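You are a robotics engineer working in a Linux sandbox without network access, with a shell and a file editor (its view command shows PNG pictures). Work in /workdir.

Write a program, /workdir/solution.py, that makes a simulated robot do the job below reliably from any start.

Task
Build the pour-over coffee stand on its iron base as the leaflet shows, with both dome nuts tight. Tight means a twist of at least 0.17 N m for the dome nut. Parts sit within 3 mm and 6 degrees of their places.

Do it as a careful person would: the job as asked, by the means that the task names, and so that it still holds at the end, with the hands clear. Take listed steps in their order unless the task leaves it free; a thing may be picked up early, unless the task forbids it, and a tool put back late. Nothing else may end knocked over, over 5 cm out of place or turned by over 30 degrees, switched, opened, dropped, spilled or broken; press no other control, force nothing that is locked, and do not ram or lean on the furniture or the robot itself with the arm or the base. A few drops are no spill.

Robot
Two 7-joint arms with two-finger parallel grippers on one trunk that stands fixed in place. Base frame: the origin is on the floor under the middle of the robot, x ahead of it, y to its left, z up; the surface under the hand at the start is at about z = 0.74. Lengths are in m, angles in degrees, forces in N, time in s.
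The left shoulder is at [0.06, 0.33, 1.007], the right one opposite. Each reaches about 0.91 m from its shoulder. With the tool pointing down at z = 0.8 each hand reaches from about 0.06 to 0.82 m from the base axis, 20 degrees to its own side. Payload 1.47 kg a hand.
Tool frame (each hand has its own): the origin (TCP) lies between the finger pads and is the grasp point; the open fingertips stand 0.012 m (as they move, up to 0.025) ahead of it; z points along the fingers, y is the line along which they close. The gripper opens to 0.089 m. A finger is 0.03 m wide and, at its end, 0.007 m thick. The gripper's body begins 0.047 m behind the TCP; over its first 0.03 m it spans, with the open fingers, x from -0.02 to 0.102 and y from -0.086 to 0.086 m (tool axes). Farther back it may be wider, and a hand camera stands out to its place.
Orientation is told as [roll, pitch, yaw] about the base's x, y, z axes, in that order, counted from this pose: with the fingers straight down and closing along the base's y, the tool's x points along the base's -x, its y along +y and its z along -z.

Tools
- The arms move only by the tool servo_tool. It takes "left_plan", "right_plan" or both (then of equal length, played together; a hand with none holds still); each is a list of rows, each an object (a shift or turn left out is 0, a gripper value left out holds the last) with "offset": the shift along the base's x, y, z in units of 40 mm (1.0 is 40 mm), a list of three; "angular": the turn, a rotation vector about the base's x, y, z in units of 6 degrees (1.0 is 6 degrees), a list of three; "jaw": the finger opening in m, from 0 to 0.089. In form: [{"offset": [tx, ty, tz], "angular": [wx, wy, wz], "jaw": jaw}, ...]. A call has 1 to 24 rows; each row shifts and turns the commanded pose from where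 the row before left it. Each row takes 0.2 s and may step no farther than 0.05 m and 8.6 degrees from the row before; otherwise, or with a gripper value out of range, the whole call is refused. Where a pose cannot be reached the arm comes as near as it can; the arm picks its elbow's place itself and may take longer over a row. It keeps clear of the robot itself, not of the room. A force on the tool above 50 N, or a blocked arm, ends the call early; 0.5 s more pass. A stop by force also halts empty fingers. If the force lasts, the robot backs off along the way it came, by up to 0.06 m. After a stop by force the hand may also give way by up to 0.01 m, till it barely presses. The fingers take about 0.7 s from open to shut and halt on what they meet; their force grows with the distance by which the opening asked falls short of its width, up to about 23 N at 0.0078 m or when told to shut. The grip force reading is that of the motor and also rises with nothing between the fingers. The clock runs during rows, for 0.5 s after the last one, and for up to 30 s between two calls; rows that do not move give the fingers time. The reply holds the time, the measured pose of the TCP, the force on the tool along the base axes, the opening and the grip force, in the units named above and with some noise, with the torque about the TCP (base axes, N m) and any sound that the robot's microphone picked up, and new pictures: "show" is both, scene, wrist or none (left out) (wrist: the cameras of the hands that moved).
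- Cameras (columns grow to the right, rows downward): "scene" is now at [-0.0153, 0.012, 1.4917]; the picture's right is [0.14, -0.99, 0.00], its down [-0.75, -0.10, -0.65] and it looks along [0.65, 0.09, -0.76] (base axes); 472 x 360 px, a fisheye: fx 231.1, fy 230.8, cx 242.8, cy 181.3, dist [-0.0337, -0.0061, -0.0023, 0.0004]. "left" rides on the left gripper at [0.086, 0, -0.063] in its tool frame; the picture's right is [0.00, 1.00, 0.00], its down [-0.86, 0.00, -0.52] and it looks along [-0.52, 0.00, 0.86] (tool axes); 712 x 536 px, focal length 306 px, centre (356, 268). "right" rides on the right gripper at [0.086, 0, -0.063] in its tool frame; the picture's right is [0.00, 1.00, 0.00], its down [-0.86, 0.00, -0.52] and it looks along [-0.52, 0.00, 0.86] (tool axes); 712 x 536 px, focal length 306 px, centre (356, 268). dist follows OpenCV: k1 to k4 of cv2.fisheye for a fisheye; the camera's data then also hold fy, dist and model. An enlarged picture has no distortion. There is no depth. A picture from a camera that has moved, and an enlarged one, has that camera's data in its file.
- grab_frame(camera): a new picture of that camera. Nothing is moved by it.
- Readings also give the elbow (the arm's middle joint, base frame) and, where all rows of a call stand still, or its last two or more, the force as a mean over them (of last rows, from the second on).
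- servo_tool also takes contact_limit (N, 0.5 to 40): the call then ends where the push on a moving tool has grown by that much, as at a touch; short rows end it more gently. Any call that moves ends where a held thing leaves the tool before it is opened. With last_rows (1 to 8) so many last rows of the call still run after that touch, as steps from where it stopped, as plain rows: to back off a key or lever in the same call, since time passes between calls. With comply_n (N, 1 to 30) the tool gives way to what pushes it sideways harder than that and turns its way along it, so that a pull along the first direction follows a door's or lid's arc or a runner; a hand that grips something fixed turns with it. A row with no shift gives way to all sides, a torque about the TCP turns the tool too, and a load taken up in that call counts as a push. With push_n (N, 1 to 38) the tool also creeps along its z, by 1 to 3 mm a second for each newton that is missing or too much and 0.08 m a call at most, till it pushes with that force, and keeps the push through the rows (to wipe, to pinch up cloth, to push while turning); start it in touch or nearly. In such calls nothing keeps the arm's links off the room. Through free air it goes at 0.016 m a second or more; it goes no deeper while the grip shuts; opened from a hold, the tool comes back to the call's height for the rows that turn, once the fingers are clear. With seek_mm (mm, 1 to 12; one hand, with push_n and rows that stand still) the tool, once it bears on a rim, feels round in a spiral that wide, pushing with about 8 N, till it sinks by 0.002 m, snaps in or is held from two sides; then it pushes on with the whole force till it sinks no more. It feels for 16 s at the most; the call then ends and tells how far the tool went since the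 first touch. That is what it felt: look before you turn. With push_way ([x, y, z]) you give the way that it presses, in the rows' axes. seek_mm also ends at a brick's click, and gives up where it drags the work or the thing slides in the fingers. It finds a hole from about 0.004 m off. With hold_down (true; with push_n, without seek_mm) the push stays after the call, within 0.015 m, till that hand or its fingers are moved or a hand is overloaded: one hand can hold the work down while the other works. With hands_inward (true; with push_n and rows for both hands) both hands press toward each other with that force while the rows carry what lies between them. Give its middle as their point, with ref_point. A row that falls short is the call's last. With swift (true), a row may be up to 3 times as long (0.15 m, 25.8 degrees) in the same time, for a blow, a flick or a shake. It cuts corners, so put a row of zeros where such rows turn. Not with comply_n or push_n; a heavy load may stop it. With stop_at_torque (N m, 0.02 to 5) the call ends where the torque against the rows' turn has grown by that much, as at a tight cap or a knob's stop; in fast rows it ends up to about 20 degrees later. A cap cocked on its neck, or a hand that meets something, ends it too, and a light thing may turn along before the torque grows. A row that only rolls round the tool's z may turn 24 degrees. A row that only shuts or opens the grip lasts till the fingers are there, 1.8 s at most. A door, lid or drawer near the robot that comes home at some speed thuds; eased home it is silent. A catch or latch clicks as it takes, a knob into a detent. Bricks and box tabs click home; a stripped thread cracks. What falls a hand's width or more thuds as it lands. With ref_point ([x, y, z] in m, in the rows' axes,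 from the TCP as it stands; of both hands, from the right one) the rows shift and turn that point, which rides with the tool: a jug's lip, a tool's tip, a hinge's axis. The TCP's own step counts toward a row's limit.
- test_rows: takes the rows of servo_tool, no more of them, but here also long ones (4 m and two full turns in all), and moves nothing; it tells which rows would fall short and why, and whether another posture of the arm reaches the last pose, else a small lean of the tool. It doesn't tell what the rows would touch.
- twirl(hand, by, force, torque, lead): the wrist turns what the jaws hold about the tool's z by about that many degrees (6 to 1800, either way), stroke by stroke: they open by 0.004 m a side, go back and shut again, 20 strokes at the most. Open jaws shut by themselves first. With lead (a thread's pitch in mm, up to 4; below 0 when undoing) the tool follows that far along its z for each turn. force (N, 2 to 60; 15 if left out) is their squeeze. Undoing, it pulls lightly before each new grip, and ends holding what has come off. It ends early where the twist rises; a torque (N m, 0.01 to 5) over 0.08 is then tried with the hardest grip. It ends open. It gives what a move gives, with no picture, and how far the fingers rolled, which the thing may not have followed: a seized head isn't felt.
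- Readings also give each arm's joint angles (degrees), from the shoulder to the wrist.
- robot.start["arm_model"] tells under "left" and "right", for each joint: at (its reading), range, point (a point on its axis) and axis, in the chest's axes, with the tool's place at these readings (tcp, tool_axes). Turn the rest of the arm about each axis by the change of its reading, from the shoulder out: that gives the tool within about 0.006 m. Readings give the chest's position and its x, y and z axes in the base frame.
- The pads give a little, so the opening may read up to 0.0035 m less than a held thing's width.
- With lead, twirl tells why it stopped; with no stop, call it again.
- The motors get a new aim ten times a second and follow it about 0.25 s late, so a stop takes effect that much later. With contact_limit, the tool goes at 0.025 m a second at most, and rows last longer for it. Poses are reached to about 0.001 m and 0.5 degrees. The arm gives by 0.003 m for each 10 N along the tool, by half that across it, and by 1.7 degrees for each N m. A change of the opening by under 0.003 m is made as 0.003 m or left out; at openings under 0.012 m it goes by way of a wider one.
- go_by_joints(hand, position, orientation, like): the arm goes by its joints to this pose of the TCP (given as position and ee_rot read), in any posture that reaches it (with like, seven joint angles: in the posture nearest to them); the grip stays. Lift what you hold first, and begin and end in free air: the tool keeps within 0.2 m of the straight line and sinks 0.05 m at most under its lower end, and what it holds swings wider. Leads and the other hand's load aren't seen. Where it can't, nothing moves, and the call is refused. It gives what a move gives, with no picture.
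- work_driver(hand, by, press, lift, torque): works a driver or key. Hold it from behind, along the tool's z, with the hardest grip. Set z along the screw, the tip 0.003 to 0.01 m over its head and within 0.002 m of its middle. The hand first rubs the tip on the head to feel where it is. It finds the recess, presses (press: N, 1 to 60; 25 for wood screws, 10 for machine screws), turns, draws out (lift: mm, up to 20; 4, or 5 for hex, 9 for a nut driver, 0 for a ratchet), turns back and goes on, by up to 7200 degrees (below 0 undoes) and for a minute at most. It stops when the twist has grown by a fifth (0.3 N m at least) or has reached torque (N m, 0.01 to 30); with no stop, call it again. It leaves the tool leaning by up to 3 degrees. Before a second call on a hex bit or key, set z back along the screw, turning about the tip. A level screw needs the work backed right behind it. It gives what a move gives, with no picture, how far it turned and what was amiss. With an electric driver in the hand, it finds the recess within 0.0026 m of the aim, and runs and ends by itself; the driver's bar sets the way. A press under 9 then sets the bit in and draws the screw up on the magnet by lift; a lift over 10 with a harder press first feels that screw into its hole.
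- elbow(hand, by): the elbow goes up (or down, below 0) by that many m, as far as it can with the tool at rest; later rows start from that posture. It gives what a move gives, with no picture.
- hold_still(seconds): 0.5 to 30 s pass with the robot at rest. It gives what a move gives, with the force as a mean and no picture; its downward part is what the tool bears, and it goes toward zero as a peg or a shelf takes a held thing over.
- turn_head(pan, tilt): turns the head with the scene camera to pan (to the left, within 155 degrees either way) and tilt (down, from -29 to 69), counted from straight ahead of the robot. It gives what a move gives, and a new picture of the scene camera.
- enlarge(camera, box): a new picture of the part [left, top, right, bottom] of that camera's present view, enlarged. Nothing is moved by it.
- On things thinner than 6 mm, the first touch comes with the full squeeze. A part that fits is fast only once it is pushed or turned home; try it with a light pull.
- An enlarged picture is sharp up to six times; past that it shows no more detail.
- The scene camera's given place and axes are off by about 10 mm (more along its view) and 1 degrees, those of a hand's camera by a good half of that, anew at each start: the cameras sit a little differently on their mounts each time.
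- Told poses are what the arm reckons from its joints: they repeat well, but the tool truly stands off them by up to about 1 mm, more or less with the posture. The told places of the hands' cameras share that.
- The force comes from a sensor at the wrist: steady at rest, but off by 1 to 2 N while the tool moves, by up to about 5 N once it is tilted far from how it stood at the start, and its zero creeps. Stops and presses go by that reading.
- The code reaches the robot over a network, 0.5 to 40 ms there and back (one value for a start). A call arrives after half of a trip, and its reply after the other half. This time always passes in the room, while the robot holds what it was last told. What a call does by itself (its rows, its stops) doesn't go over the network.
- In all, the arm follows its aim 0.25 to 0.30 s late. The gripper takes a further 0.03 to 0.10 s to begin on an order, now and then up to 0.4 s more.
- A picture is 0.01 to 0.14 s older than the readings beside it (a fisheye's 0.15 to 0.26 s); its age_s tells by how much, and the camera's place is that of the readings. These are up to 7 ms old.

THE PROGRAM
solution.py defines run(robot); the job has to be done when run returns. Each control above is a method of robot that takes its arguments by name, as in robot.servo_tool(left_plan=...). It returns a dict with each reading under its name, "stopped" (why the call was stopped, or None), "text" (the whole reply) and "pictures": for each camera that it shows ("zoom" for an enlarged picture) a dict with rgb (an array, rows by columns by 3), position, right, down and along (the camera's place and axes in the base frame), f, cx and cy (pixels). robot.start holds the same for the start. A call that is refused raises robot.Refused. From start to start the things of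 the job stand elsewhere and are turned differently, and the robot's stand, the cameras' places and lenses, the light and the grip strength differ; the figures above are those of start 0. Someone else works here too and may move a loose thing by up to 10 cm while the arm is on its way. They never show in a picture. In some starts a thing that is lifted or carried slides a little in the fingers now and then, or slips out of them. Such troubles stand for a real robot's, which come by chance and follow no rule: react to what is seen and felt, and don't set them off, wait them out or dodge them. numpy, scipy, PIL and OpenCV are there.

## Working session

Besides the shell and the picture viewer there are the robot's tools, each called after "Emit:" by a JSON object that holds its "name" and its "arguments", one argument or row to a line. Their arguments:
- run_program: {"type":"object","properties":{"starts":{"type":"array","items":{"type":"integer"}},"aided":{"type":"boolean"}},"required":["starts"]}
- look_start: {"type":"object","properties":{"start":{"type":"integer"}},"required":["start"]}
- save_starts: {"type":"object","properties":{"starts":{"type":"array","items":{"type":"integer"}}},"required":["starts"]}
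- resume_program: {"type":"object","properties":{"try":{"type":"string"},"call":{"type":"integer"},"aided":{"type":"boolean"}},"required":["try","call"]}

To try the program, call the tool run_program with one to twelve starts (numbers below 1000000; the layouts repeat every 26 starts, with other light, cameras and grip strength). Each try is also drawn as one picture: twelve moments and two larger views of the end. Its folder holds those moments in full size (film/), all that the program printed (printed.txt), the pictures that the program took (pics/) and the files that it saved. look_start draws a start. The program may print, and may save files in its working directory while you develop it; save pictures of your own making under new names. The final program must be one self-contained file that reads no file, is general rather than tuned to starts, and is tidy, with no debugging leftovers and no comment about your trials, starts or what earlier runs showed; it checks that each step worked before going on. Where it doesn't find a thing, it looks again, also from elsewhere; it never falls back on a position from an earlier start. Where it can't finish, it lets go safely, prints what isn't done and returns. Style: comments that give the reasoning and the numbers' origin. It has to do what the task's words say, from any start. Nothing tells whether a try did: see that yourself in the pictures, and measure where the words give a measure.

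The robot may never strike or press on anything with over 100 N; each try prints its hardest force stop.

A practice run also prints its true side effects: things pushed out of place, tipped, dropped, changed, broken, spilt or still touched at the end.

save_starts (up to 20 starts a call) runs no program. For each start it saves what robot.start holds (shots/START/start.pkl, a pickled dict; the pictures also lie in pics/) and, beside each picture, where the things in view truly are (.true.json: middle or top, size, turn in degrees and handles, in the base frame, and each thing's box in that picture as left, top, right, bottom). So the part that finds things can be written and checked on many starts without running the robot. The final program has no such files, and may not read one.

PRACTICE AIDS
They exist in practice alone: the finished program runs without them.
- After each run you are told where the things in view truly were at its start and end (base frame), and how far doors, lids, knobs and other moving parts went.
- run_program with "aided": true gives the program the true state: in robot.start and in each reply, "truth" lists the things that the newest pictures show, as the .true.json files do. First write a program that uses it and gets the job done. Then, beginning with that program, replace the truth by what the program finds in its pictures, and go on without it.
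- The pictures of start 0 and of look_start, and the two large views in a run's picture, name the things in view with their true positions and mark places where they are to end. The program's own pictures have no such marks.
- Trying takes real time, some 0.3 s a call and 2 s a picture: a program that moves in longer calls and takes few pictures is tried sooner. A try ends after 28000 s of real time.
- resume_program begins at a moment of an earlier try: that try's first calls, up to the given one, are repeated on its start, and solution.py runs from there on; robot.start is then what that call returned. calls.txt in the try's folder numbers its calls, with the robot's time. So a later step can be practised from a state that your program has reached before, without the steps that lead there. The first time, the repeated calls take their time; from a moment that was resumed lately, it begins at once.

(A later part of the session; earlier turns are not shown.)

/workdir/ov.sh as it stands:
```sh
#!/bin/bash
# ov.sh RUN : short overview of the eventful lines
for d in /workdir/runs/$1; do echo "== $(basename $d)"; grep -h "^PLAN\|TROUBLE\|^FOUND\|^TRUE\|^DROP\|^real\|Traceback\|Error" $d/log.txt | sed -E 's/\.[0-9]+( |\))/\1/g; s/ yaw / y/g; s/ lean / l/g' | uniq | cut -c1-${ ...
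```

Emit:
{"name": "run_program", "arguments": {
  "starts": [1,2,6,10],
  "aided": true
}}

```text
start 1: the program ran to its end; ended at 617 s after 363 calls; force stops 0; side effects: none; picture: runs/027_start1/film.png
truly, at the start (base frame, m): iron stand base middle [0.655, 0.019, 0.759], turned -92.0 degrees; walnut post middle [0.763, 0.113, 0.814], turned -83.0 degrees; walnut post middle [0.771, 0.053, 0.814], turned -83.0 degrees; glass beaker middle [0.381, 0.058, 0.786], turned 95.0 degrees; brass bridge middle [0.5, 0.012, 0.758], turned -94.0 degrees; teal dripper middle [0.518, -0.166, 0.773], turned 23.0 degrees; mesh filter middle [0.699, -0.179, 0.772], turned -160.0 degrees; dome nut middle [0.613, 0.211, 0.75], turned 82.0 degrees; dome nut middle [0.494, 0.133, 0.75], turned -4.0 degrees; crank grip middle [0.565, -0.288, 0.758], turned -90.0 degrees; bridge rest middle [0.5, 0.012, 0.747], turned -94.0 degrees; crank nut middle [0.645, -0.278, 0.749], turned -90.0 degrees; mill crank middle [0.565, -0.391, 0.751], turned -90.0 degrees; crank spacer middle [0.645, -0.335, 0.744], turned -90.0 degrees; grind setting ring middle [0.645, -0.4, 0.75], turned -90.0 degrees; spoked bearing ring middle [0.725, -0.298, 0.75], turned -90.0 degrees
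truly, at the end (base frame, m): iron stand base middle [0.655, 0.019, 0.759], turned -92.0 degrees; walnut post middle [0.763, 0.113, 0.814], turned -83.0 degrees; glass beaker middle [0.381, 0.058, 0.786], turned 95.0 degrees; brass bridge middle [0.5, 0.012, 0.758], turned -94.0 degrees; teal dripper middle [0.518, -0.165, 0.773], turned 21.0 degrees; mesh filter middle [0.52, -0.164, 0.788], turned 69.0 degrees; dome nut middle [0.494, 0.133, 0.75], turned -4.0 degrees; bridge rest middle [0.5, 0.012, 0.747], turned -94.0 degrees; crank grip middle [0.565, -0.288, 0.758], turned -90.0 degrees; spoked bearing ring middle [0.725, -0.298, 0.75], turned -90.0 degrees; mill crank middle [0.565, -0.391, 0.751], turned -90.0 degrees; post holder middle [0.767, 0.083, 0.756], turned -83.0 degrees; grind setting ring middle [0.645, -0.4, 0.75], turned -90.0 degrees; copper hopper middle [0.735, -0.39, 0.767], turned -90.0 degrees; ring burr middle [0.56, -0.628, 0.75], turned -90.0 degrees; leaflet middle [0.924, 0.035, 0.873], turned -90.0 degrees
truly, parts that move: brown carton back bottom flap turns from 90 (shut) to 0 (open) degrees: 0 at the start, 0 to 0 on the way, 0 at the end; brown carton right bottom flap turns from 90 (shut) to 0 (open) degrees: -0 at the start, -0 to -0 on the way, -0 at the end; brown carton back wall turns from 90 (shut) to 0 (open) degrees: 178 at the start, 178 to 178 on the way, 178 at the end; brown carton right wall turns from 90 (shut) to 0 (open) degrees: 2 at the start, 2 to 2 on the way, 2 at the end; brown carton front bottom flap turns from 90 (shut) to 0 (open) degrees: 0 at the start, 0 to 0 on the way, 0 at the end; brown carton left bottom flap turns from 90 (shut) to 0 (open) degrees: 0 at the start, 0 to 0 on the way, 0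 at the end; brown carton back top flap turns from 90 (shut) to 0 (open) degrees: 0 at the start, 0 to 0 on the way, 0 at the end
Fitting the filter: dropped on purpose.
seated 0
Fitting the filter: dropped on purpose.
seated 1
Fitting the filter: dropped on purpose.
seated 2

start 2: the program ran to its end; ended at 810 s after 479 calls; force stops 0; side effects: none; picture: runs/027_start2/film.png
truly, at the start (base frame, m): iron stand base middle [0.67, 0.042, 0.759], turned -88.0 degrees; walnut post middle [0.773, 0.021, 0.814], turned -95.0 degrees; walnut post middle [0.768, -0.039, 0.814], turned -95.0 degrees; glass beaker middle [0.402, 0.164, 0.786], turned -125.0 degrees; brass bridge middle [0.505, 0.039, 0.758], turned -92.0 degrees; teal dripper middle [0.508, -0.164, 0.773], turned 64.0 degrees; mesh filter middle [0.692, -0.145, 0.772], turned -97.0 degrees; dome nut middle [0.565, 0.223, 0.75], turned 71.0 degrees; dome nut middle [0.676, 0.2, 0.75], turned -177.0 degrees; crank grip middle [0.565, -0.288, 0.758], turned -90.0 degrees; bridge rest middle [0.505, 0.039, 0.747], turned -92.0 degrees; crank nut middle [0.645, -0.278, 0.749], turned -90.0 degrees; mill crank middle [0.565, -0.391, 0.751], turned -90.0 degrees; crank spacer middle [0.645, -0.335, 0.744], turned -90.0 degrees; spoked bearing ring middle [0.725, -0.298, 0.75], turned -90.0 degrees; grind setting ring middle [0.645, -0.4, 0.75], turned -90.0 degrees
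truly, at the end (base frame, m): iron stand base middle [0.67, 0.042, 0.759], turned -88.0 degrees; walnut post middle [0.773, 0.021, 0.814], turned -95.0 degrees; walnut post middle [0.768, -0.039, 0.814], turned -95.0 degrees; glass beaker middle [0.402, 0.164, 0.786], turned -125.0 degrees; brass bridge middle [0.505, 0.039, 0.758], turned -92.0 degrees; teal dripper middle [0.499, -0.159, 0.773], turned 53.0 degrees; mesh filter middle [0.499, -0.161, 0.788], turned -33.0 degrees; dome nut middle [0.565, 0.223, 0.75], turned 71.0 degrees; dome nut middle [0.676, 0.2, 0.75], turned -177.0 degrees; crank grip middle [0.565, -0.288, 0.758], turned -90.0 degrees; bridge rest middle [0.505, 0.039, 0.747], turned -92.0 degrees; mill crank middle [0.565, -0.391, 0.751], turned -90.0 degrees; grind setting ring middle [0.645, -0.4, 0.75], turned -90.0 degrees; ring burr middle [0.56, -0.628, 0.75], turned -90.0 degrees; post holder middle [0.771, -0.009, 0.756], turned -95.0 degrees; grounds drawer middle [0.597, -0.725, 0.762], turned -90.0 degrees
truly, parts that move: brown carton back bottom flap turns from 90 (shut) to 0 (open) degrees: 0 at the start, 0 to 0 on the way, 0 at the end; brown carton right bottom flap turns from 90 (shut) to 0 (open) degrees: -0 at the start, -0 to -0 on the way, -0 at the end; brown carton back wall turns from 90 (shut) to 0 (open) degrees: 178 at the start, 178 to 178 on the way, 178 at the end; brown carton right wall turns from 90 (shut) to 0 (open) degrees: 2 at the start, 2 to 2 on the way, 2 at the end; brown carton front bottom flap turns from 90 (shut) to 0 (open) degrees: 0 at the start, 0 to 0 on the way, 0 at the end; brown carton left bottom flap turns from 90 (shut) to 0 (open) degrees: 0 at the start, 0 to 0 on the way,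 0 at the end
Fitting the filter: dropped on purpose.
seated 0
Fitting the filter: dropped on purpose.
seated 1
Fitting the filter: dropped on purpose.
Fitting the filter: no hand can get at the filter and its place.
Fitting the filter: the filter is not where it was.
seated 2

start 6: the program ran to its end; ended at 1205 s after 689 calls; force stops 0; side effects: none; picture: runs/027_start6/film.png
truly, at the start (base frame, m): iron stand base middle [0.665, -0.004, 0.759], turned -84.0 degrees; walnut post middle [0.773, 0.049, 0.814], turned -83.0 degrees; walnut post middle [0.78, -0.011, 0.814], turned -83.0 degrees; glass beaker middle [0.351, 0.043, 0.786], turned 45.0 degrees; brass bridge middle [0.521, -0.012, 0.758], turned -92.0 degrees; teal dripper middle [0.58, -0.193, 0.773], turned 4.0 degrees; mesh filter middle [0.714, -0.225, 0.772], turned -97.0 degrees; dome nut middle [0.714, 0.141, 0.75], turned 79.0 degrees; dome nut middle [0.549, 0.162, 0.75], turned 114.0 degrees; bridge rest middle [0.521, -0.012, 0.747], turned -92.0 degrees; red tape gun middle [0.569, 0.404, 0.769], turned 10.0 degrees; crank grip middle [0.565, -0.338, 0.758], turned -90.0 degrees; crank nut middle [0.645, -0.328, 0.749], turned -90.0 degrees; mill crank middle [0.565, -0.441, 0.751], turned -90.0 degrees; crank spacer middle [0.645, -0.385, 0.744], turned -90.0 degrees
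truly, at the end (base frame, m): iron stand base middle [0.665, -0.004, 0.759], turned -84.0 degrees; walnut post middle [0.773, 0.049, 0.814], turned -83.0 degrees; walnut post middle [0.78, -0.011, 0.814], turned -83.0 degrees; glass beaker middle [0.347, 0.05, 0.786], turned 45.0 degrees; brass bridge middle [0.521, -0.012, 0.758], turned -92.0 degrees; teal dripper middle [0.581, -0.193, 0.773], turned 2.0 degrees; mesh filter middle [0.39, -0.009, 0.772], turned 153.0 degrees; dome nut middle [0.714, 0.141, 0.75], turned 79.0 degrees; dome nut middle [0.549, 0.162, 0.75], turned 114.0 degrees; bridge rest middle [0.521, -0.012, 0.747], turned -92.0 degrees; crank grip middle [0.565, -0.338, 0.758], turned -90.0 degrees; ring burr middle [0.56, -0.678, 0.75], turned -90.0 degrees; post holder middle [0.777, 0.019, 0.756], turned -83.0 degrees; crank spacer middle [0.645, -0.385, 0.744], turned -90.0 degrees; mill crank middle [0.565, -0.441, 0.751], turned -90.0 degrees; grounds drawer middle [0.597, -0.775, 0.762], turned -90.0 degrees
truly, parts that move: brown carton back bottom flap turns from 90 (shut) to 0 (open) degrees: 0 at the start, 0 to 0 on the way, 0 at the end; brown carton right bottom flap turns from 90 (shut) to 0 (open) degrees: -0 at the start, -0 to -0 on the way, -0 at the end; brown carton front bottom flap turns from 90 (shut) to 0 (open) degrees: 0 at the start, 0 to 0 on the way, 0 at the end; brown carton back wall turns from 90 (shut) to 0 (open) degrees: 178 at the start, 178 to 178 on the way, 178 at the end; brown carton left bottom flap turns from 90 (shut) to 0 (open) degrees: 0 at the start, 0 to 0 on the way, 0 at the end; brown carton right wall turns from 90 (shut) to 0 (open) degrees: 2 at the start, 2 to 2 on the way, 2 at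 the end; brown carton right top flap turns from 90 (shut) to 0 (open) degrees: -0 at the start, -0 to -0 on the way, -0 at the end; brown carton left wall turns from 90 (shut) to 0 (open) degrees: 2 at the start, 2 to 2 on the way, 2 at the end
Fitting the filter: dropped on purpose.
seated 0
Fitting the filter: a part slipped out of the right hand.
seated 1
Fitting the filter: dropped on purpose.
Fitting the filter: the fingers closed to 60 mm on the filter.
Fitting the filter: the fingers closed to 61 mm on the filter.
Fitting the filter: the fingers closed to 61 mm on the filter.
Fitting the filter: the fingers closed to 62 mm on the filter.
Fitting the filter: the fingers closed to 60 mm on the filter.
Fitting the filter: the fingers closed to 62 mm on the filter.
Fitting the filter: a part slipped out of the left hand.
the filter could not be fitted

start 10: the program ran to its end; ended at 912 s after 573 calls; force stops 0; side effects: none; picture: runs/027_start10/film.png
truly, at the start (base frame, m): iron stand base middle [0.66, 0.015, 0.759], turned -90.0 degrees; walnut post middle [0.758, 0.128, 0.814], turned -92.0 degrees; walnut post middle [0.756, 0.068, 0.814], turned -92.0 degrees; glass beaker middle [0.727, 0.248, 0.786], turned 79.0 degrees; brass bridge middle [0.519, 0.035, 0.758], turned -84.0 degrees; teal dripper middle [0.524, -0.198, 0.773], turned 175.0 degrees; mesh filter middle [0.749, -0.171, 0.772], turned -87.0 degrees; dome nut middle [0.583, 0.177, 0.75], turned -176.0 degrees; dome nut middle [0.69, 0.167, 0.75], turned 18.0 degrees; crank grip middle [0.565, -0.288, 0.758], turned -90.0 degrees; bridge rest middle [0.519, 0.035, 0.747], turned -84.0 degrees; crank nut middle [0.645, -0.278, 0.749], turned -90.0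 degrees; mill crank middle [0.565, -0.391, 0.751], turned -90.0 degrees; crank spacer middle [0.645, -0.335, 0.744], turned -90.0 degrees; grind setting ring middle [0.645, -0.4, 0.75], turned -90.0 degrees; spoked bearing ring middle [0.725, -0.298, 0.75], turned -90.0 degrees
truly, at the end (base frame, m): iron stand base middle [0.66, 0.015, 0.759], turned -90.0 degrees; walnut post middle [0.758, 0.128, 0.814], turned -92.0 degrees; walnut post middle [0.756, 0.068, 0.814], turned -92.0 degrees; glass beaker middle [0.727, 0.248, 0.786], turned 79.0 degrees; brass bridge middle [0.519, 0.035, 0.758], turned -84.0 degrees; teal dripper middle [0.524, -0.198, 0.773], turned 175.0 degrees; mesh filter middle [0.581, -0.125, 0.772], turned -22.0 degrees; dome nut middle [0.583, 0.177, 0.75], turned -176.0 degrees; dome nut middle [0.69, 0.167, 0.75], turned 18.0 degrees; bridge rest middle [0.519, 0.035, 0.747], turned -84.0 degrees; crank grip middle [0.565, -0.288, 0.758], turned -90.0 degrees; crank nut middle [0.645, -0.278, 0.749], turned -90.0 degrees; crank spacer middle [0.645, -0.335, 0.744], turned -90.0 degrees; spoked bearing ring middle [0.725, -0.298, 0.75], turned -90.0 degrees; post holder middle [0.757, 0.098, 0.756], turned -92.0 degrees; mill crank middle [0.565, -0.391, 0.751], turned -90.0 degrees
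truly, parts that move: brown carton back bottom flap turns from 90 (shut) to 0 (open) degrees: 0 at the start, 0 to 0 on the way, 0 at the end; brown carton right bottom flap turns from 90 (shut) to 0 (open) degrees: -0 at the start, -0 to -0 on the way, -0 at the end; brown carton back wall turns from 90 (shut) to 0 (open) degrees: 178 at the start, 178 to 178 on the way, 178 at the end; brown carton right wall turns from 90 (shut) to 0 (open) degrees: 2 at the start, 2 to 2 on the way, 2 at the end; brown carton front bottom flap turns from 90 (shut) to 0 (open) degrees: 0 at the start, 0 to 0 on the way, 0 at the end; brown carton left bottom flap turns from 90 (shut) to 0 (open) degrees: 0 at the start, 0 to 0 on the way, 0 at the end
Fitting the filter: a part slipped out of the right hand.
Fitting the filter: a part slipped out of the right hand.
seated 0
Fitting the filter: dropped on purpose.
Fitting the filter: the fingers closed to 61 mm on the filter.
Fitting the filter: the fingers closed to 61 mm on the filter.
Fitting the filter: a part slipped out of the left hand.
Fitting the filter: the fingers closed to 61 mm on the filter.
Fitting the filter: the fingers closed to 61 mm on the filter.
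Fitting the filter: the fingers closed to 61 mm on the filter.
Fitting the filter: the fingers closed to 62 mm on the filter.
the filter could not be fitted
```

```bash
cd /workdir; ./ov.sh '027_*'
```

```text
== 027_start1
PLAN filter right 12 grip 0 30 30 (699 -180 739) y-0 l0 
TROUBLE dropped on purpose
FOUND filter (655 -144 739) y30 l0 0 was (699 -179 740) y29 l0.0
FOUND post (771 51 748) y8 l0 0 was (770 52 748) y-0 l0.0
TRUE [([0.655, -0.142, 0.772], [0.74, 0.804])]
PLAN filter right 12 grip 1 150 195 (655 -144 739) y30 l0 
FOUND post (771 51 748) y8 l0 0 was (771 51 748) y8 l0.0
TRUE [([0.518, -0.166, 0.788], [0.756, 0.82])]
PLAN filter right -6 grip 0 30 30 (518 -167 755) y2 l0 
TROUBLE dropped on purpose
FOUND filter (439 -34 758) y110 l70 0 was (518 -166 756) y31 l0.0
FOUND post (763 112 747) y5 l0 0 was (763 112 747) y4 l0.0
FOUND post (771 50 748) y8 l0 0 was (771 51 748) y8 l0.0
TRUE [([0.433, -0.005, 0.771], [0.709, 0.832])]
PLAN filter left 5 grip 0 150 345 (439 -34 758) y110 l70 
FOUND post (771 51 748) y8 l0 0 was (771 50 747) y8 l0.0
TRUE [([0.519, -0.167, 0.788], [0.756, 0.82])]
PLAN filter right -7 grip 0 0 30 (519 -168 754) y2 l0 
TROUBLE dropped on purpose
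FOUND dripper (522 -162 737) y-2 l6 0 was (518 -168 738) y0 l0.0
FOUND post (771 51 748) y9 l0 0 was (771 51 749) y8 l0.0
TRUE [([0.515, -0.165, 0.788], [0.756, 0.82])]
PLAN filter left 9 grip 1 120 165 (515 -167 754) y2 l0 relay (410 272 739) y0 l0.0
PLAN filter left 12 grip 0 0 345 (410 271 739) y0 l0 
real 1126 cpu 395 MB 330
== 027_start10
PLAN filter right 12 grip 0 60 15 (749 -171 739) y0 l0 
TROUBLE a part slipped out of the right hand
FOUND filter (715 -150 739) y61 l0 0 was (749 -171 738) y60 l0.0
TRUE [([0.716, -0.15, 0.772], [0.74, 0.804])]
PLAN filter right 12 grip 1 105 255 (715 -150 739) y61 l0 
TROUBLE a part slipped out of the right hand
FOUND filter (706 -176 739) y164 l0 0 was (715 -151 738) y167 l0.0
TRUE [([0.707, -0.176, 0.772], [0.74, 0.804])]
PLAN filter left 11 grip 0 225 0 (706 -176 739) y164 l0 
TRUE [([0.524, -0.199, 0.788], [0.756, 0.82])]
PLAN filter right -6 grip 0 15 15 (524 -198 755) y-0 l0 
TROUBLE dropped on purpose
FOUND dripper (524 -198 739) y3 l0 0 was (524 -198 738) y-0 l0.0
FOUND filter (573 -88 809) y-1 l170 0 was (524 -198 754) y14 l0.0
TRUE [([0.578, -0.086, 0.779], [0.737, 0.821])]
PLAN filter left 4 grip 6 120 0 (573 -88 809) y-1 l170 relay (410 -17 758) y-90 l69.5
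TROUBLE the fingers closed to 61 mm on the filter
TRUE [([0.578, -0.096, 0.779], [0.737, 0.821])]
PLAN filter left 4 grip 6 0 0 (574 -99 809) y-115 l170 relay (410 -17 759) y-90 l69.5
TROUBLE the fingers closed to 61 mm on the filter
TRUE [([0.581, -0.101, 0.779], [0.737, 0.82])]
PLAN filter left 4 grip 6 15 0 (577 -104 809) y-109 l170 relay (410 -17 759) y-90 l69.5
TROUBLE a part slipped out of the left hand
FOUND filter (571 -115 803) y-123 l180 0 was (576 -104 810) y-124 l170.7
TRUE [([0.572, -0.115, 0.772], [0.74, 0.804])]
PLAN filter right 4 grip 6 330 0 (571 -115 803) y-123 l180 relay (379 72 759) y0 l69.5
TROUBLE the fingers closed to 61 mm on the filter
TRUE []
PLAN filter right 4 grip 6 0 0 (573 -118 803) y-92 l180 relay (379 72 758) y0 l69.5
TROUBLE the fingers closed to 61 mm on the filter
TRUE [([0.577, -0.121, 0.772], [0.74, 0.804])]
PLAN filter right 4 grip 6 0 0 (576 -121 803) y-92 l180 relay (379 72 758) y0 l69.5
TROUBLE the fingers closed to 61 mm on the filter
TRUE []
PLAN filter right 4 grip 6 0 0 (579 -123 803) y-90 l180 relay (379 72 758) y0 l69.5
TROUBLE the fingers closed to 62 mm on the filter
real 1280 cpu 388 MB 332
== 027_start2
PLAN filter right 12 grip 0 45 30 (692 -145 739) y0 l0 
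TROUBLE dropped on purpose
FOUND filter (627 -96 758) y120 l69 0 was (692 -144 739) y45 l0.0
FOUND post (768 -37 748) y-6 l0 0 was (768 -37 747) y-5 l0.0
FOUND post (773 20 747) y-2 l0 0 was (773 20 747) y-4 l0.0
TRUE [([0.603, -0.077, 0.771], [0.709, 0.832])]
PLAN filter right 12 grip 1 90 195 (627 -96 758) y120 l69 
FOUND post (768 -37 748) y-4 l0 0 was (768 -37 748) y-6 l0.0
FOUND post (773 20 747) y-3 l0 0 was (773 20 747) y-2 l0.0
TRUE [([0.509, -0.165, 0.788], [0.756, 0.82])]
PLAN filter right -6 grip 0 30 30 (508 -165 755) y-1 l0 
TROUBLE dropped on purpose
FOUND dripper (504 -161 739) y0 l0 0 was (508 -164 739) y-1 l0.0
FOUND post (768 -37 748) y-5 l0 0 was (768 -37 748) y-4 l0.0
FOUND post (773 21 747) y-2 l0 0 was (773 20 747) y-3 l0.0
TRUE [([0.505, -0.161, 0.788], [0.756, 0.82])]
PLAN filter left -6 grip 0 315 330 (505 -161 755) y29 l0 
FOUND dripper (516 -137 763) y-106 l79 0 was (504 -161 739) y0 l0.0
FOUND post (773 21 747) y-3 l0 0 was (768 -37 747) y-5 l0.0
FOUND post (769 -37 747) y-3 l0 0 was (773 21 747) y-2 l0.0
TRUE [([0.504, -0.161, 0.788], [0.756, 0.82])]
PLAN filter right 13 grip 0 30 45 (504 -161 755) y-0 l0 relay (410 -8 738) y0 l0.0
TROUBLE dropped on purpose
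FOUND dripper (510 -137 760) y-127 l77 0 was (516 -137 763) y-106 l79.4
FOUND post (773 20 747) y-3 l0 0 was (773 21 748) y-3 l0.0
FOUND post (769 -37 747) y-4 l0 0 was (769 -37 747) y-3 l0.0
TRUE [([0.5, -0.161, 0.788], [0.756, 0.82])]
PLAN filter left 12 grip 0 300 315 (499 -161 755) y29 l0 relay (410 -8 739) y0 l0.0
PLAN filter left 13 grip 0 315 315 (410 -7 739) y0 l0 relay (410 -8 739) y0 l0.0
PLAN filter right -48 grip 1 210 105 (409 -7 739) y0 l0 
TROUBLE no hand can get at the filter and its place
FOUND dripper (498 -159 739) y-126 l0 0 was (510 -137 760) y-127 l77.3
FOUND post (773 20 746) y-4 l0 0 was (773 20 747) y-3 l0.0
FOUND post (769 -37 748) y-3 l0 0 was (769 -37 747) y-4 l0.0
TRUE [([0.409, -0.009, 0.772], [0.74, 0.804])]
PLAN filter right 12 grip 1 210 315 (408 -8 739) y0 l0 
TROUBLE the filter is not where it was
FOUND filter (432 74 739) y-142 l0 0 was (408 -8 739) y-149 l0.0
FOUND post (773 21 748) y-2 l0 0 was (773 20 746) y-4 l0.0
FOUND post (769 -37 747) y-2 l0 0 was (769 -37 748) y-3 l0.0
TRUE [([0.432, 0.074, 0.772], [0.74, 0.804])]
PLAN filter left 12 grip 1 285 240 (432 74 739) y-142 l0 
real 1636 cpu 778 MB 384
== 027_start6
PLAN filter right 12 grip 0 30 15 (713 -225 739) y-1 l0 
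TROUBLE dropped on purpose
FOUND filter (689 -174 755) y88 l56 0 was (713 -224 740) y29 l0.0
FOUND post (773 48 746) y8 l0 0 was (773 48 747) y7 l0.0
FOUND post (780 -9 746) y6 l0 0 was (779 -9 747) y6 l0.0
TRUE [([0.69, -0.147, 0.775], [0.713, 0.837])]
PLAN filter right 12 grip 1 45 195 (689 -174 755) y88 l56 
FOUND dripper (577 -191 735) y-1 l2 0 was (578 -192 739) y-1 l0.0
FOUND post (773 48 746) y8 l0 0 was (773 48 746) y8 l0.0
FOUND post (780 -9 747) y6 l0 0 was (780 -9 746) y6 l0.0
TRUE [([0.582, -0.194, 0.788], [0.756, 0.82])]
PLAN filter right 8 grip 1 225 195 (581 -194 755) y-2 l0 relay (430 -196 739) y0 l0.0
TROUBLE a part slipped out of the right hand
FOUND filter (543 -214 745) y79 l65 0 was (581 -193 756) y-136 l0.0
FOUND post (773 48 746) y8 l0 0 was (773 48 746) y8 l0.0
FOUND post (779 -9 747) y6 l0 0 was (780 -9 747) y6 l0.0
FOUND filter (610 -220 811) y153 l69 0 was (581 -193 755) y-136 l0.0
TRUE [([0.589, -0.2, 0.825], [0.763, 0.887])]
PLAN filter left 12 grip 0 105 315 (610 -220 811) y153 l69 relay (430 -196 738) y0 l0.0
PLAN filter right 13 grip 0 30 15 (429 -196 739) y0 l0 
FOUND post (773 48 746) y9 l0 0 was (773 48 746) y8 l0.0
FOUND post (779 -10 746) y6 l0 0 was (779 -9 747) y6 l0.0
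TRUE [([0.581, -0.195, 0.788], [0.756, 0.82])]
PLAN filter right 6 grip 1 180 195 (578 -193 755) y2 l2 relay (430 -196 739) y0 l0.0
TROUBLE dropped on purpose
FOUND filter (362 -66 803) y-2 l179 0 was (581 -195 757) y-171 l2.7
FOUND post (773 48 746) y7 l0 0 was (773 48 746) y9 l0.0
FOUND post (780 -9 746) y7 l0 0 was (779 -10 746) y6 l0.0
TRUE [([0.364, -0.066, 0.772], [0.74, 0.804])]
PLAN filter left 4 grip 6 300 0 (362 -66 803) y-2 l179 relay (379 -136 759) y0 l69.5
TROUBLE the fingers closed to 60 mm on the filter
FOUND post (772 48 747) y8 l0 0 was (773 48 746) y7 l0.0
FOUND post (779 -9 746) y6 l0 0 was (780 -9 746) y7 l0.0
TRUE [([0.367, -0.065, 0.772], [0.74, 0.804])]
PLAN filter right 4 grip 6 270 0 (366 -65 803) y56 l179 relay (399 184 759) y0 l69.5
TROUBLE the fingers closed to 61 mm on the filter
FOUND post (773 48 746) y8 l0 0 was (772 48 747) y8 l0.0
FOUND post (780 -9 747) y7 l0 0 was (779 -9 747) y6 l0.0
TRUE [([0.366, -0.063, 0.772], [0.74, 0.804])]
PLAN filter left 4 grip 6 90 0 (365 -63 803) y146 l179 relay (379 -116 759) y0 l69.5
TROUBLE the fingers closed to 61 mm on the filter
FOUND post (773 48 746) y7 l0 0 was (773 48 746) y8 l0.0
FOUND post (780 -9 746) y7 l0 0 was (780 -9 746) y7 l0.0
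TRUE []
PLAN filter right 4 grip 6 270 0 (367 -62 803) y57 l179 relay (399 184 759) y0 l69.5
TROUBLE the fingers closed to 62 mm on the filter
FOUND post (773 48 746) y7 l0 0 was (773 48 747) y7 l0.0
FOUND post (779 -9 746) y6 l0 0 was (780 -9 746) y7 l0.0
TRUE [([0.368, -0.061, 0.772], [0.74, 0.804])]
PLAN filter left 4 grip 6 75 0 (366 -61 803) y145 l179 relay (379 -116 759) y0 l69.5
TROUBLE the fingers closed to 60 mm on the filter
FOUND post (779 -10 747) y7 l0 0 was (779 -9 746) y6 l0.0
TRUE [([0.372, -0.054, 0.772], [0.74, 0.804])]
PLAN filter right 4 grip 6 285 0 (371 -54 803) y69 l179 relay (399 184 759) y0 l69.5
TROUBLE the fingers closed to 62 mm on the filter
FOUND post (773 48 746) y9 l0 0 was (773 48 747) y8 l0.0
FOUND post (779 -9 747) y6 l0 0 was (779 -10 748) y7 l0.0
TRUE [([0.372, -0.052, 0.772], [0.74, 0.804])]
PLAN filter left 4 grip 6 75 0 (371 -51 803) y142 l179 relay (379 -116 759) y0 l69.5
TROUBLE a part slipped out of the left hand
real 2216 cpu 1115 MB 402
```

```bash
cd /workdir && ls && cat build.sh && wc -l src/*.py && cat src/f_plan.py
```

```text
__pycache__
ba.py
build.sh
dbg.py
dev0.py
final_v1.py
geo.py
lg.sh
mont.py
ov.sh
pics
resume.sh
runs
shots
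solution.py
src
src_bak_0140
src_bak_0425
start0
tmp
#!/bin/bash
cd /workdir
if [ "$1" = dev ]; then cat src/[a-z]_*.py > solution.py; [ -n "$2" ] && cat "$2" >> solution.py
else cat src/[a-y]_*.py | grep -v '^ *D(' > solution.py; fi
python3 -m py_compile solution.py && wc -l solution.py
   77 src/a_head.py
  151 src/b_shapes.py
  287 src/c_vision.py
  180 src/d_arm.py
  200 src/e_find.py
  150 src/f_plan.py
  523 src/g_job.py
   77 src/z_dev.py
 1645 total


# ---------------------------------------------------------------- choosing grips and ways

def pinch(radius, height, slope, depth):
    """Both ways to take a cone's wall: along the wall, with the tips this deep under the rim."""
    rim = shift(0, radius, height) @ spin(x=-slope) @ shift(z=tip_ahead(0) - depth)
    return [rim @ hand(0, 0, 0, yaw) for yaw in (0, 180)]


def tips_at(height, width, yaw=0, tilt=0):
    """The tool pose that has the fingertips at this height (mm) when they shut on this width."""
    return hand(0, 0, height * MM, yaw, tilt) @ shift(z=-tip_ahead(width * MM))


def sidelong(height, width, tilt, past):
    """A tool pose for a lying part, whose pads get only so far (mm) past its axis, short of the table."""
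    corner = 16 * abs(math.cos(math.radians(tilt)))  # a finger's half width
    return shift(np.sign(tilt) * (past - corner) * MM) @ tips_at(height, width, tilt=tilt)


def tiptoe(height, width, yaw, tilt):
    """A tilted tool pose that grips with the pads' lower corners, at this height (mm) and 7 mm off the middle."""
    corner = 16 * abs(math.sin(math.radians(tilt)))
    return spin(z=yaw) @ shift(np.sign(tilt) * 9 * MM) @ tips_at(height + corner, width, tilt=tilt)


@dataclasses.dataclass(eq=False)
class Grip:
    tool: np.ndarray  # the tool's pose in the part's frame
    opening: float    # to come with
    width: float      # that is held
    flaw: float       # how much room it is worth to avoid this grip
    makeshift: bool   # serves only to move the part to a free spot


def grips(tools, opening, width, flaw=0):
    """Grips that can seat a part, the preferred one first; sizes in mm."""
    return [Grip(tool, opening * MM, width * MM, (flaw + rank / 2) * MM, False) for rank, tool in enumerate(tools)]


def makeshifts(tools, opening, width, flaw=1):
    return [Grip(tool, opening * MM, width * MM, flaw * MM, True) for tool in tools]


# A part that lies is stood up by a grip at about 45 degrees to its axis, so that the hand is never
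# level. Where that cannot be reached, a grip square to its axis lays it down elsewhere first.
# At 132 degrees, a cone is taken off its rim and laid on its side with the camera clear of the table.
ACROSS_CONE = makeshifts([sidelong(21, 70, tilt, 14) for tilt in (90, -90, 115, -115, 132)], 89, 69)
GRIPS = {
    # Tilted by 35 degrees, the camera looks straight down past the post into the socket.
    'post': grips([hand(0, 0, 100 * MM, tilt=35)], 40, 16)
    + makeshifts([sidelong(height, 16, tilt, 5) for height in (35, 60, 85)
                  for tilt in (-45, -60, 65, 90, -90, 115, -115)], 30, 16)
    # Beside its faces, the pads roll a lying post into line as they shut.
    + makeshifts([spin(z=roll) @ sidelong(height, 16, tilt, 2) for height in (35, 60, 85)
                  for tilt in (90, -90) for roll in (18, -18)], 30, 16, flaw=3),
    # The tilt keeps the knuckles clear of the posts, between which the beaker goes.
    'beaker': grips([hand(0, 0, 75 * MM, tilt=tilt) for tilt in (15, 35, 45)], 82, 60)
    + makeshifts([hand(0, 0, 75 * MM, tilt=tilt) for tilt in (-45, -55, 60)]
                 + [sidelong(46, 60, tilt, 18) for tilt in (90, -90)], 82, 60),
    # Across the ring, with the tips 4 mm under it. Off its rest, they stay 3 mm over the underside,
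    # and close to the stand there is only room to pinch the ring's wall or, less firmly, its edge.
    'bridge': grips([tips_at(-4, 70, yaw, tilt) for yaw in (0, 20, -20) for tilt in (0, 12)], 84, 70)
    + grips([tips_at(3, 70, yaw) for yaw in (0, 20, -20, 42, -42)], 84, 70, flaw=5)
    + makeshifts([tiptoe(1.5, 70, yaw, tilt) for yaw in (25, -25, 50, -50) for tilt in (25, -25)], 80, 70, flaw=7)
    + makeshifts([spin(z=turn) @ shift(y=28 * MM) @ tips_at(3, 14, yaw)
                  for turn in (0, 30, -30) for yaw in (0, 180)], 26, 14, flaw=3),
    # In line with the tool, to be twirled; the tips stay 2.5 mm over the table and the bridge.
    'nut': grips([tips_at(2.5, 24)], 40, 24) + makeshifts([tips_at(6, 24, tilt=tilt) for tilt in (-15, 15)], 40, 24),
    # Both cones are wider than the jaws. The filter ends only 13 mm above the dripper's rim.
    'dripper': grips(pinch(43 * MM, 66 * MM, 20, 22 * MM), 28, 4) + ACROSS_CONE,
    'filter': grips(pinch(44.5 * MM, 64.8 * MM, 21, 9 * MM), 24, 4) + ACROSS_CONE,
}
AMPLE = 10 * MM  # more room or reach than this makes a grip no better
BACK = shift(z=-25 * MM)  # the fingers come and go along their own line for this far
LIFT = shift(z=32 * MM)  # takes a post out of its 24 mm deep holder


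def clearance(poses, points, things):
    """How near points that ride with the tool come to the things, over these tool poses."""
    return min(thing.gap(apply(pose, points)) for pose in poses for thing in things)


def best_turn(arm, kind, grip, pose, things):
    """(merit, turn about the part's axis) for the best way to use a grip on a part at the pose.

    The merit is the tightest of the margins: to other things, of the reach, of the wrist's range,
    and to a hand so level that the arm comes near the table.
    """
    points, options = hand_points(grip.opening, grip.width), [(-1.0, 0)]
    for yaw in np.arange(0, 360, KINDS[kind].period or 15):
        tool = pose @ spin(z=yaw) @ grip.tool
        wrist = abs(wrap(heading(tool[:3, 0]) - arm.bearing(tool)))
        reach = min(arm.spare_reach(tool), arm.spare_reach(LIFT @ tool))
        # The wrist's range ends 180 degrees from the arm's bearing; past a lean of 70 the forearm is low.
        merit = min(reach / 2, np.interp(wrist, (100, 135, 165, 180), (10, 0, -2, -20)) * MM,
                    (70 - lean(tool @ FINGERS_DOWN)) * 0.5 * MM, AMPLE)
        if merit > -AMPLE and apply(tool, points)[:, 2].min() > arm.table - MM:
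            merit = min(merit, clearance([tool, tool @ BACK, LIFT @ tool], points, things) - 2 * MM)
            options.append((merit - wrist * 0.01 * MM + min(reach, 0.1) / 100, yaw))
    return max(options)


Plan = namedtuple('Plan', 'merit arm grip pick_turn put_turn')


def holds(arms, kind, pose, things, seat=False):
    """For each arm and grip: the grip, with its merit and best turn at this pose."""
    return {(arm, rank): (grip, *best_turn(arm, kind, grip, pose, things))
            for arm in arms for rank, grip in enumerate(GRIPS[kind]) if not (seat and grip.makeshift)}


def best_plan(at_start, at_end, failed):
    """The arm and grip that do best both where a part is and where it is to go.

    Each time that one of them has failed makes it count for less, so that others get their turn.
    """
    plans = []
    for (arm, rank), (grip, second, put_turn) in at_end.items():
        _, first, pick_turn = at_start[arm, rank]
        plans.append(Plan(min(first, second) + (first + second) / 10 - grip.flaw, arm, grip, pick_turn, put_turn))
    return max(plans, key=lambda plan: plan.merit - 2 * MM * failed[plan.arm, plan.grip])


def free_spots(arms, near, area, table, things):
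    """A few poses on the bare table within reach of these arms, the roomiest and nearest first."""
    rated, spots = [], []
    for x, y in itertools.product(np.arange(TABLE_FRONT + 0.06, area[1], 0.02), np.arange(area[2], area[3], 0.02)):
        spot = shift(x, y, table)
        room = min(thing.gap(np.array([[x, y, table + 5 * MM], [x, y, table + 60 * MM]]), 0.09) for thing in things)
        reach = min(arm.spare_reach(spot @ hand(0, 0, 0.06)) for arm in arms)
        rated.append((min(room, reach + 0.06, x - TABLE_FRONT) - 0.05 * apart(spot, near), spot))
    rated.sort(key=lambda pair: -pair[0])
    for merit, spot in rated:
        if not spots or (merit > 0.7 * rated[0][0] and all(apart(spot, other) > 0.05 for other in spots)):
            spots.append(spot)
    return spots[:5]


def way_across(arm, goal, points, things):
    """The level part of the way to the goal: as low as leaves 12 mm to everything in between."""
    for height in np.arange(max(arm.aim[2, 3], goal[2, 3]), 1.2, 0.01):
        start, end = (shift(z=height - pose[2, 3]) @ pose for pose in (arm.aim, goal))
        count = 2 + int(apart(start, end) / 0.02 + np.linalg.norm(turn_between(start, end)) / 15)
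        poses = [arm.leaned(pose) for pose in [start] + arm.line(end, count, start)]
        lowest = min(apply(pose, points)[:, 2].min() for pose in poses)
        if min(lowest - arm.table, clearance(poses, points, things)) > 12 * MM:
            return poses
    raise Trouble('there is no free way')
```

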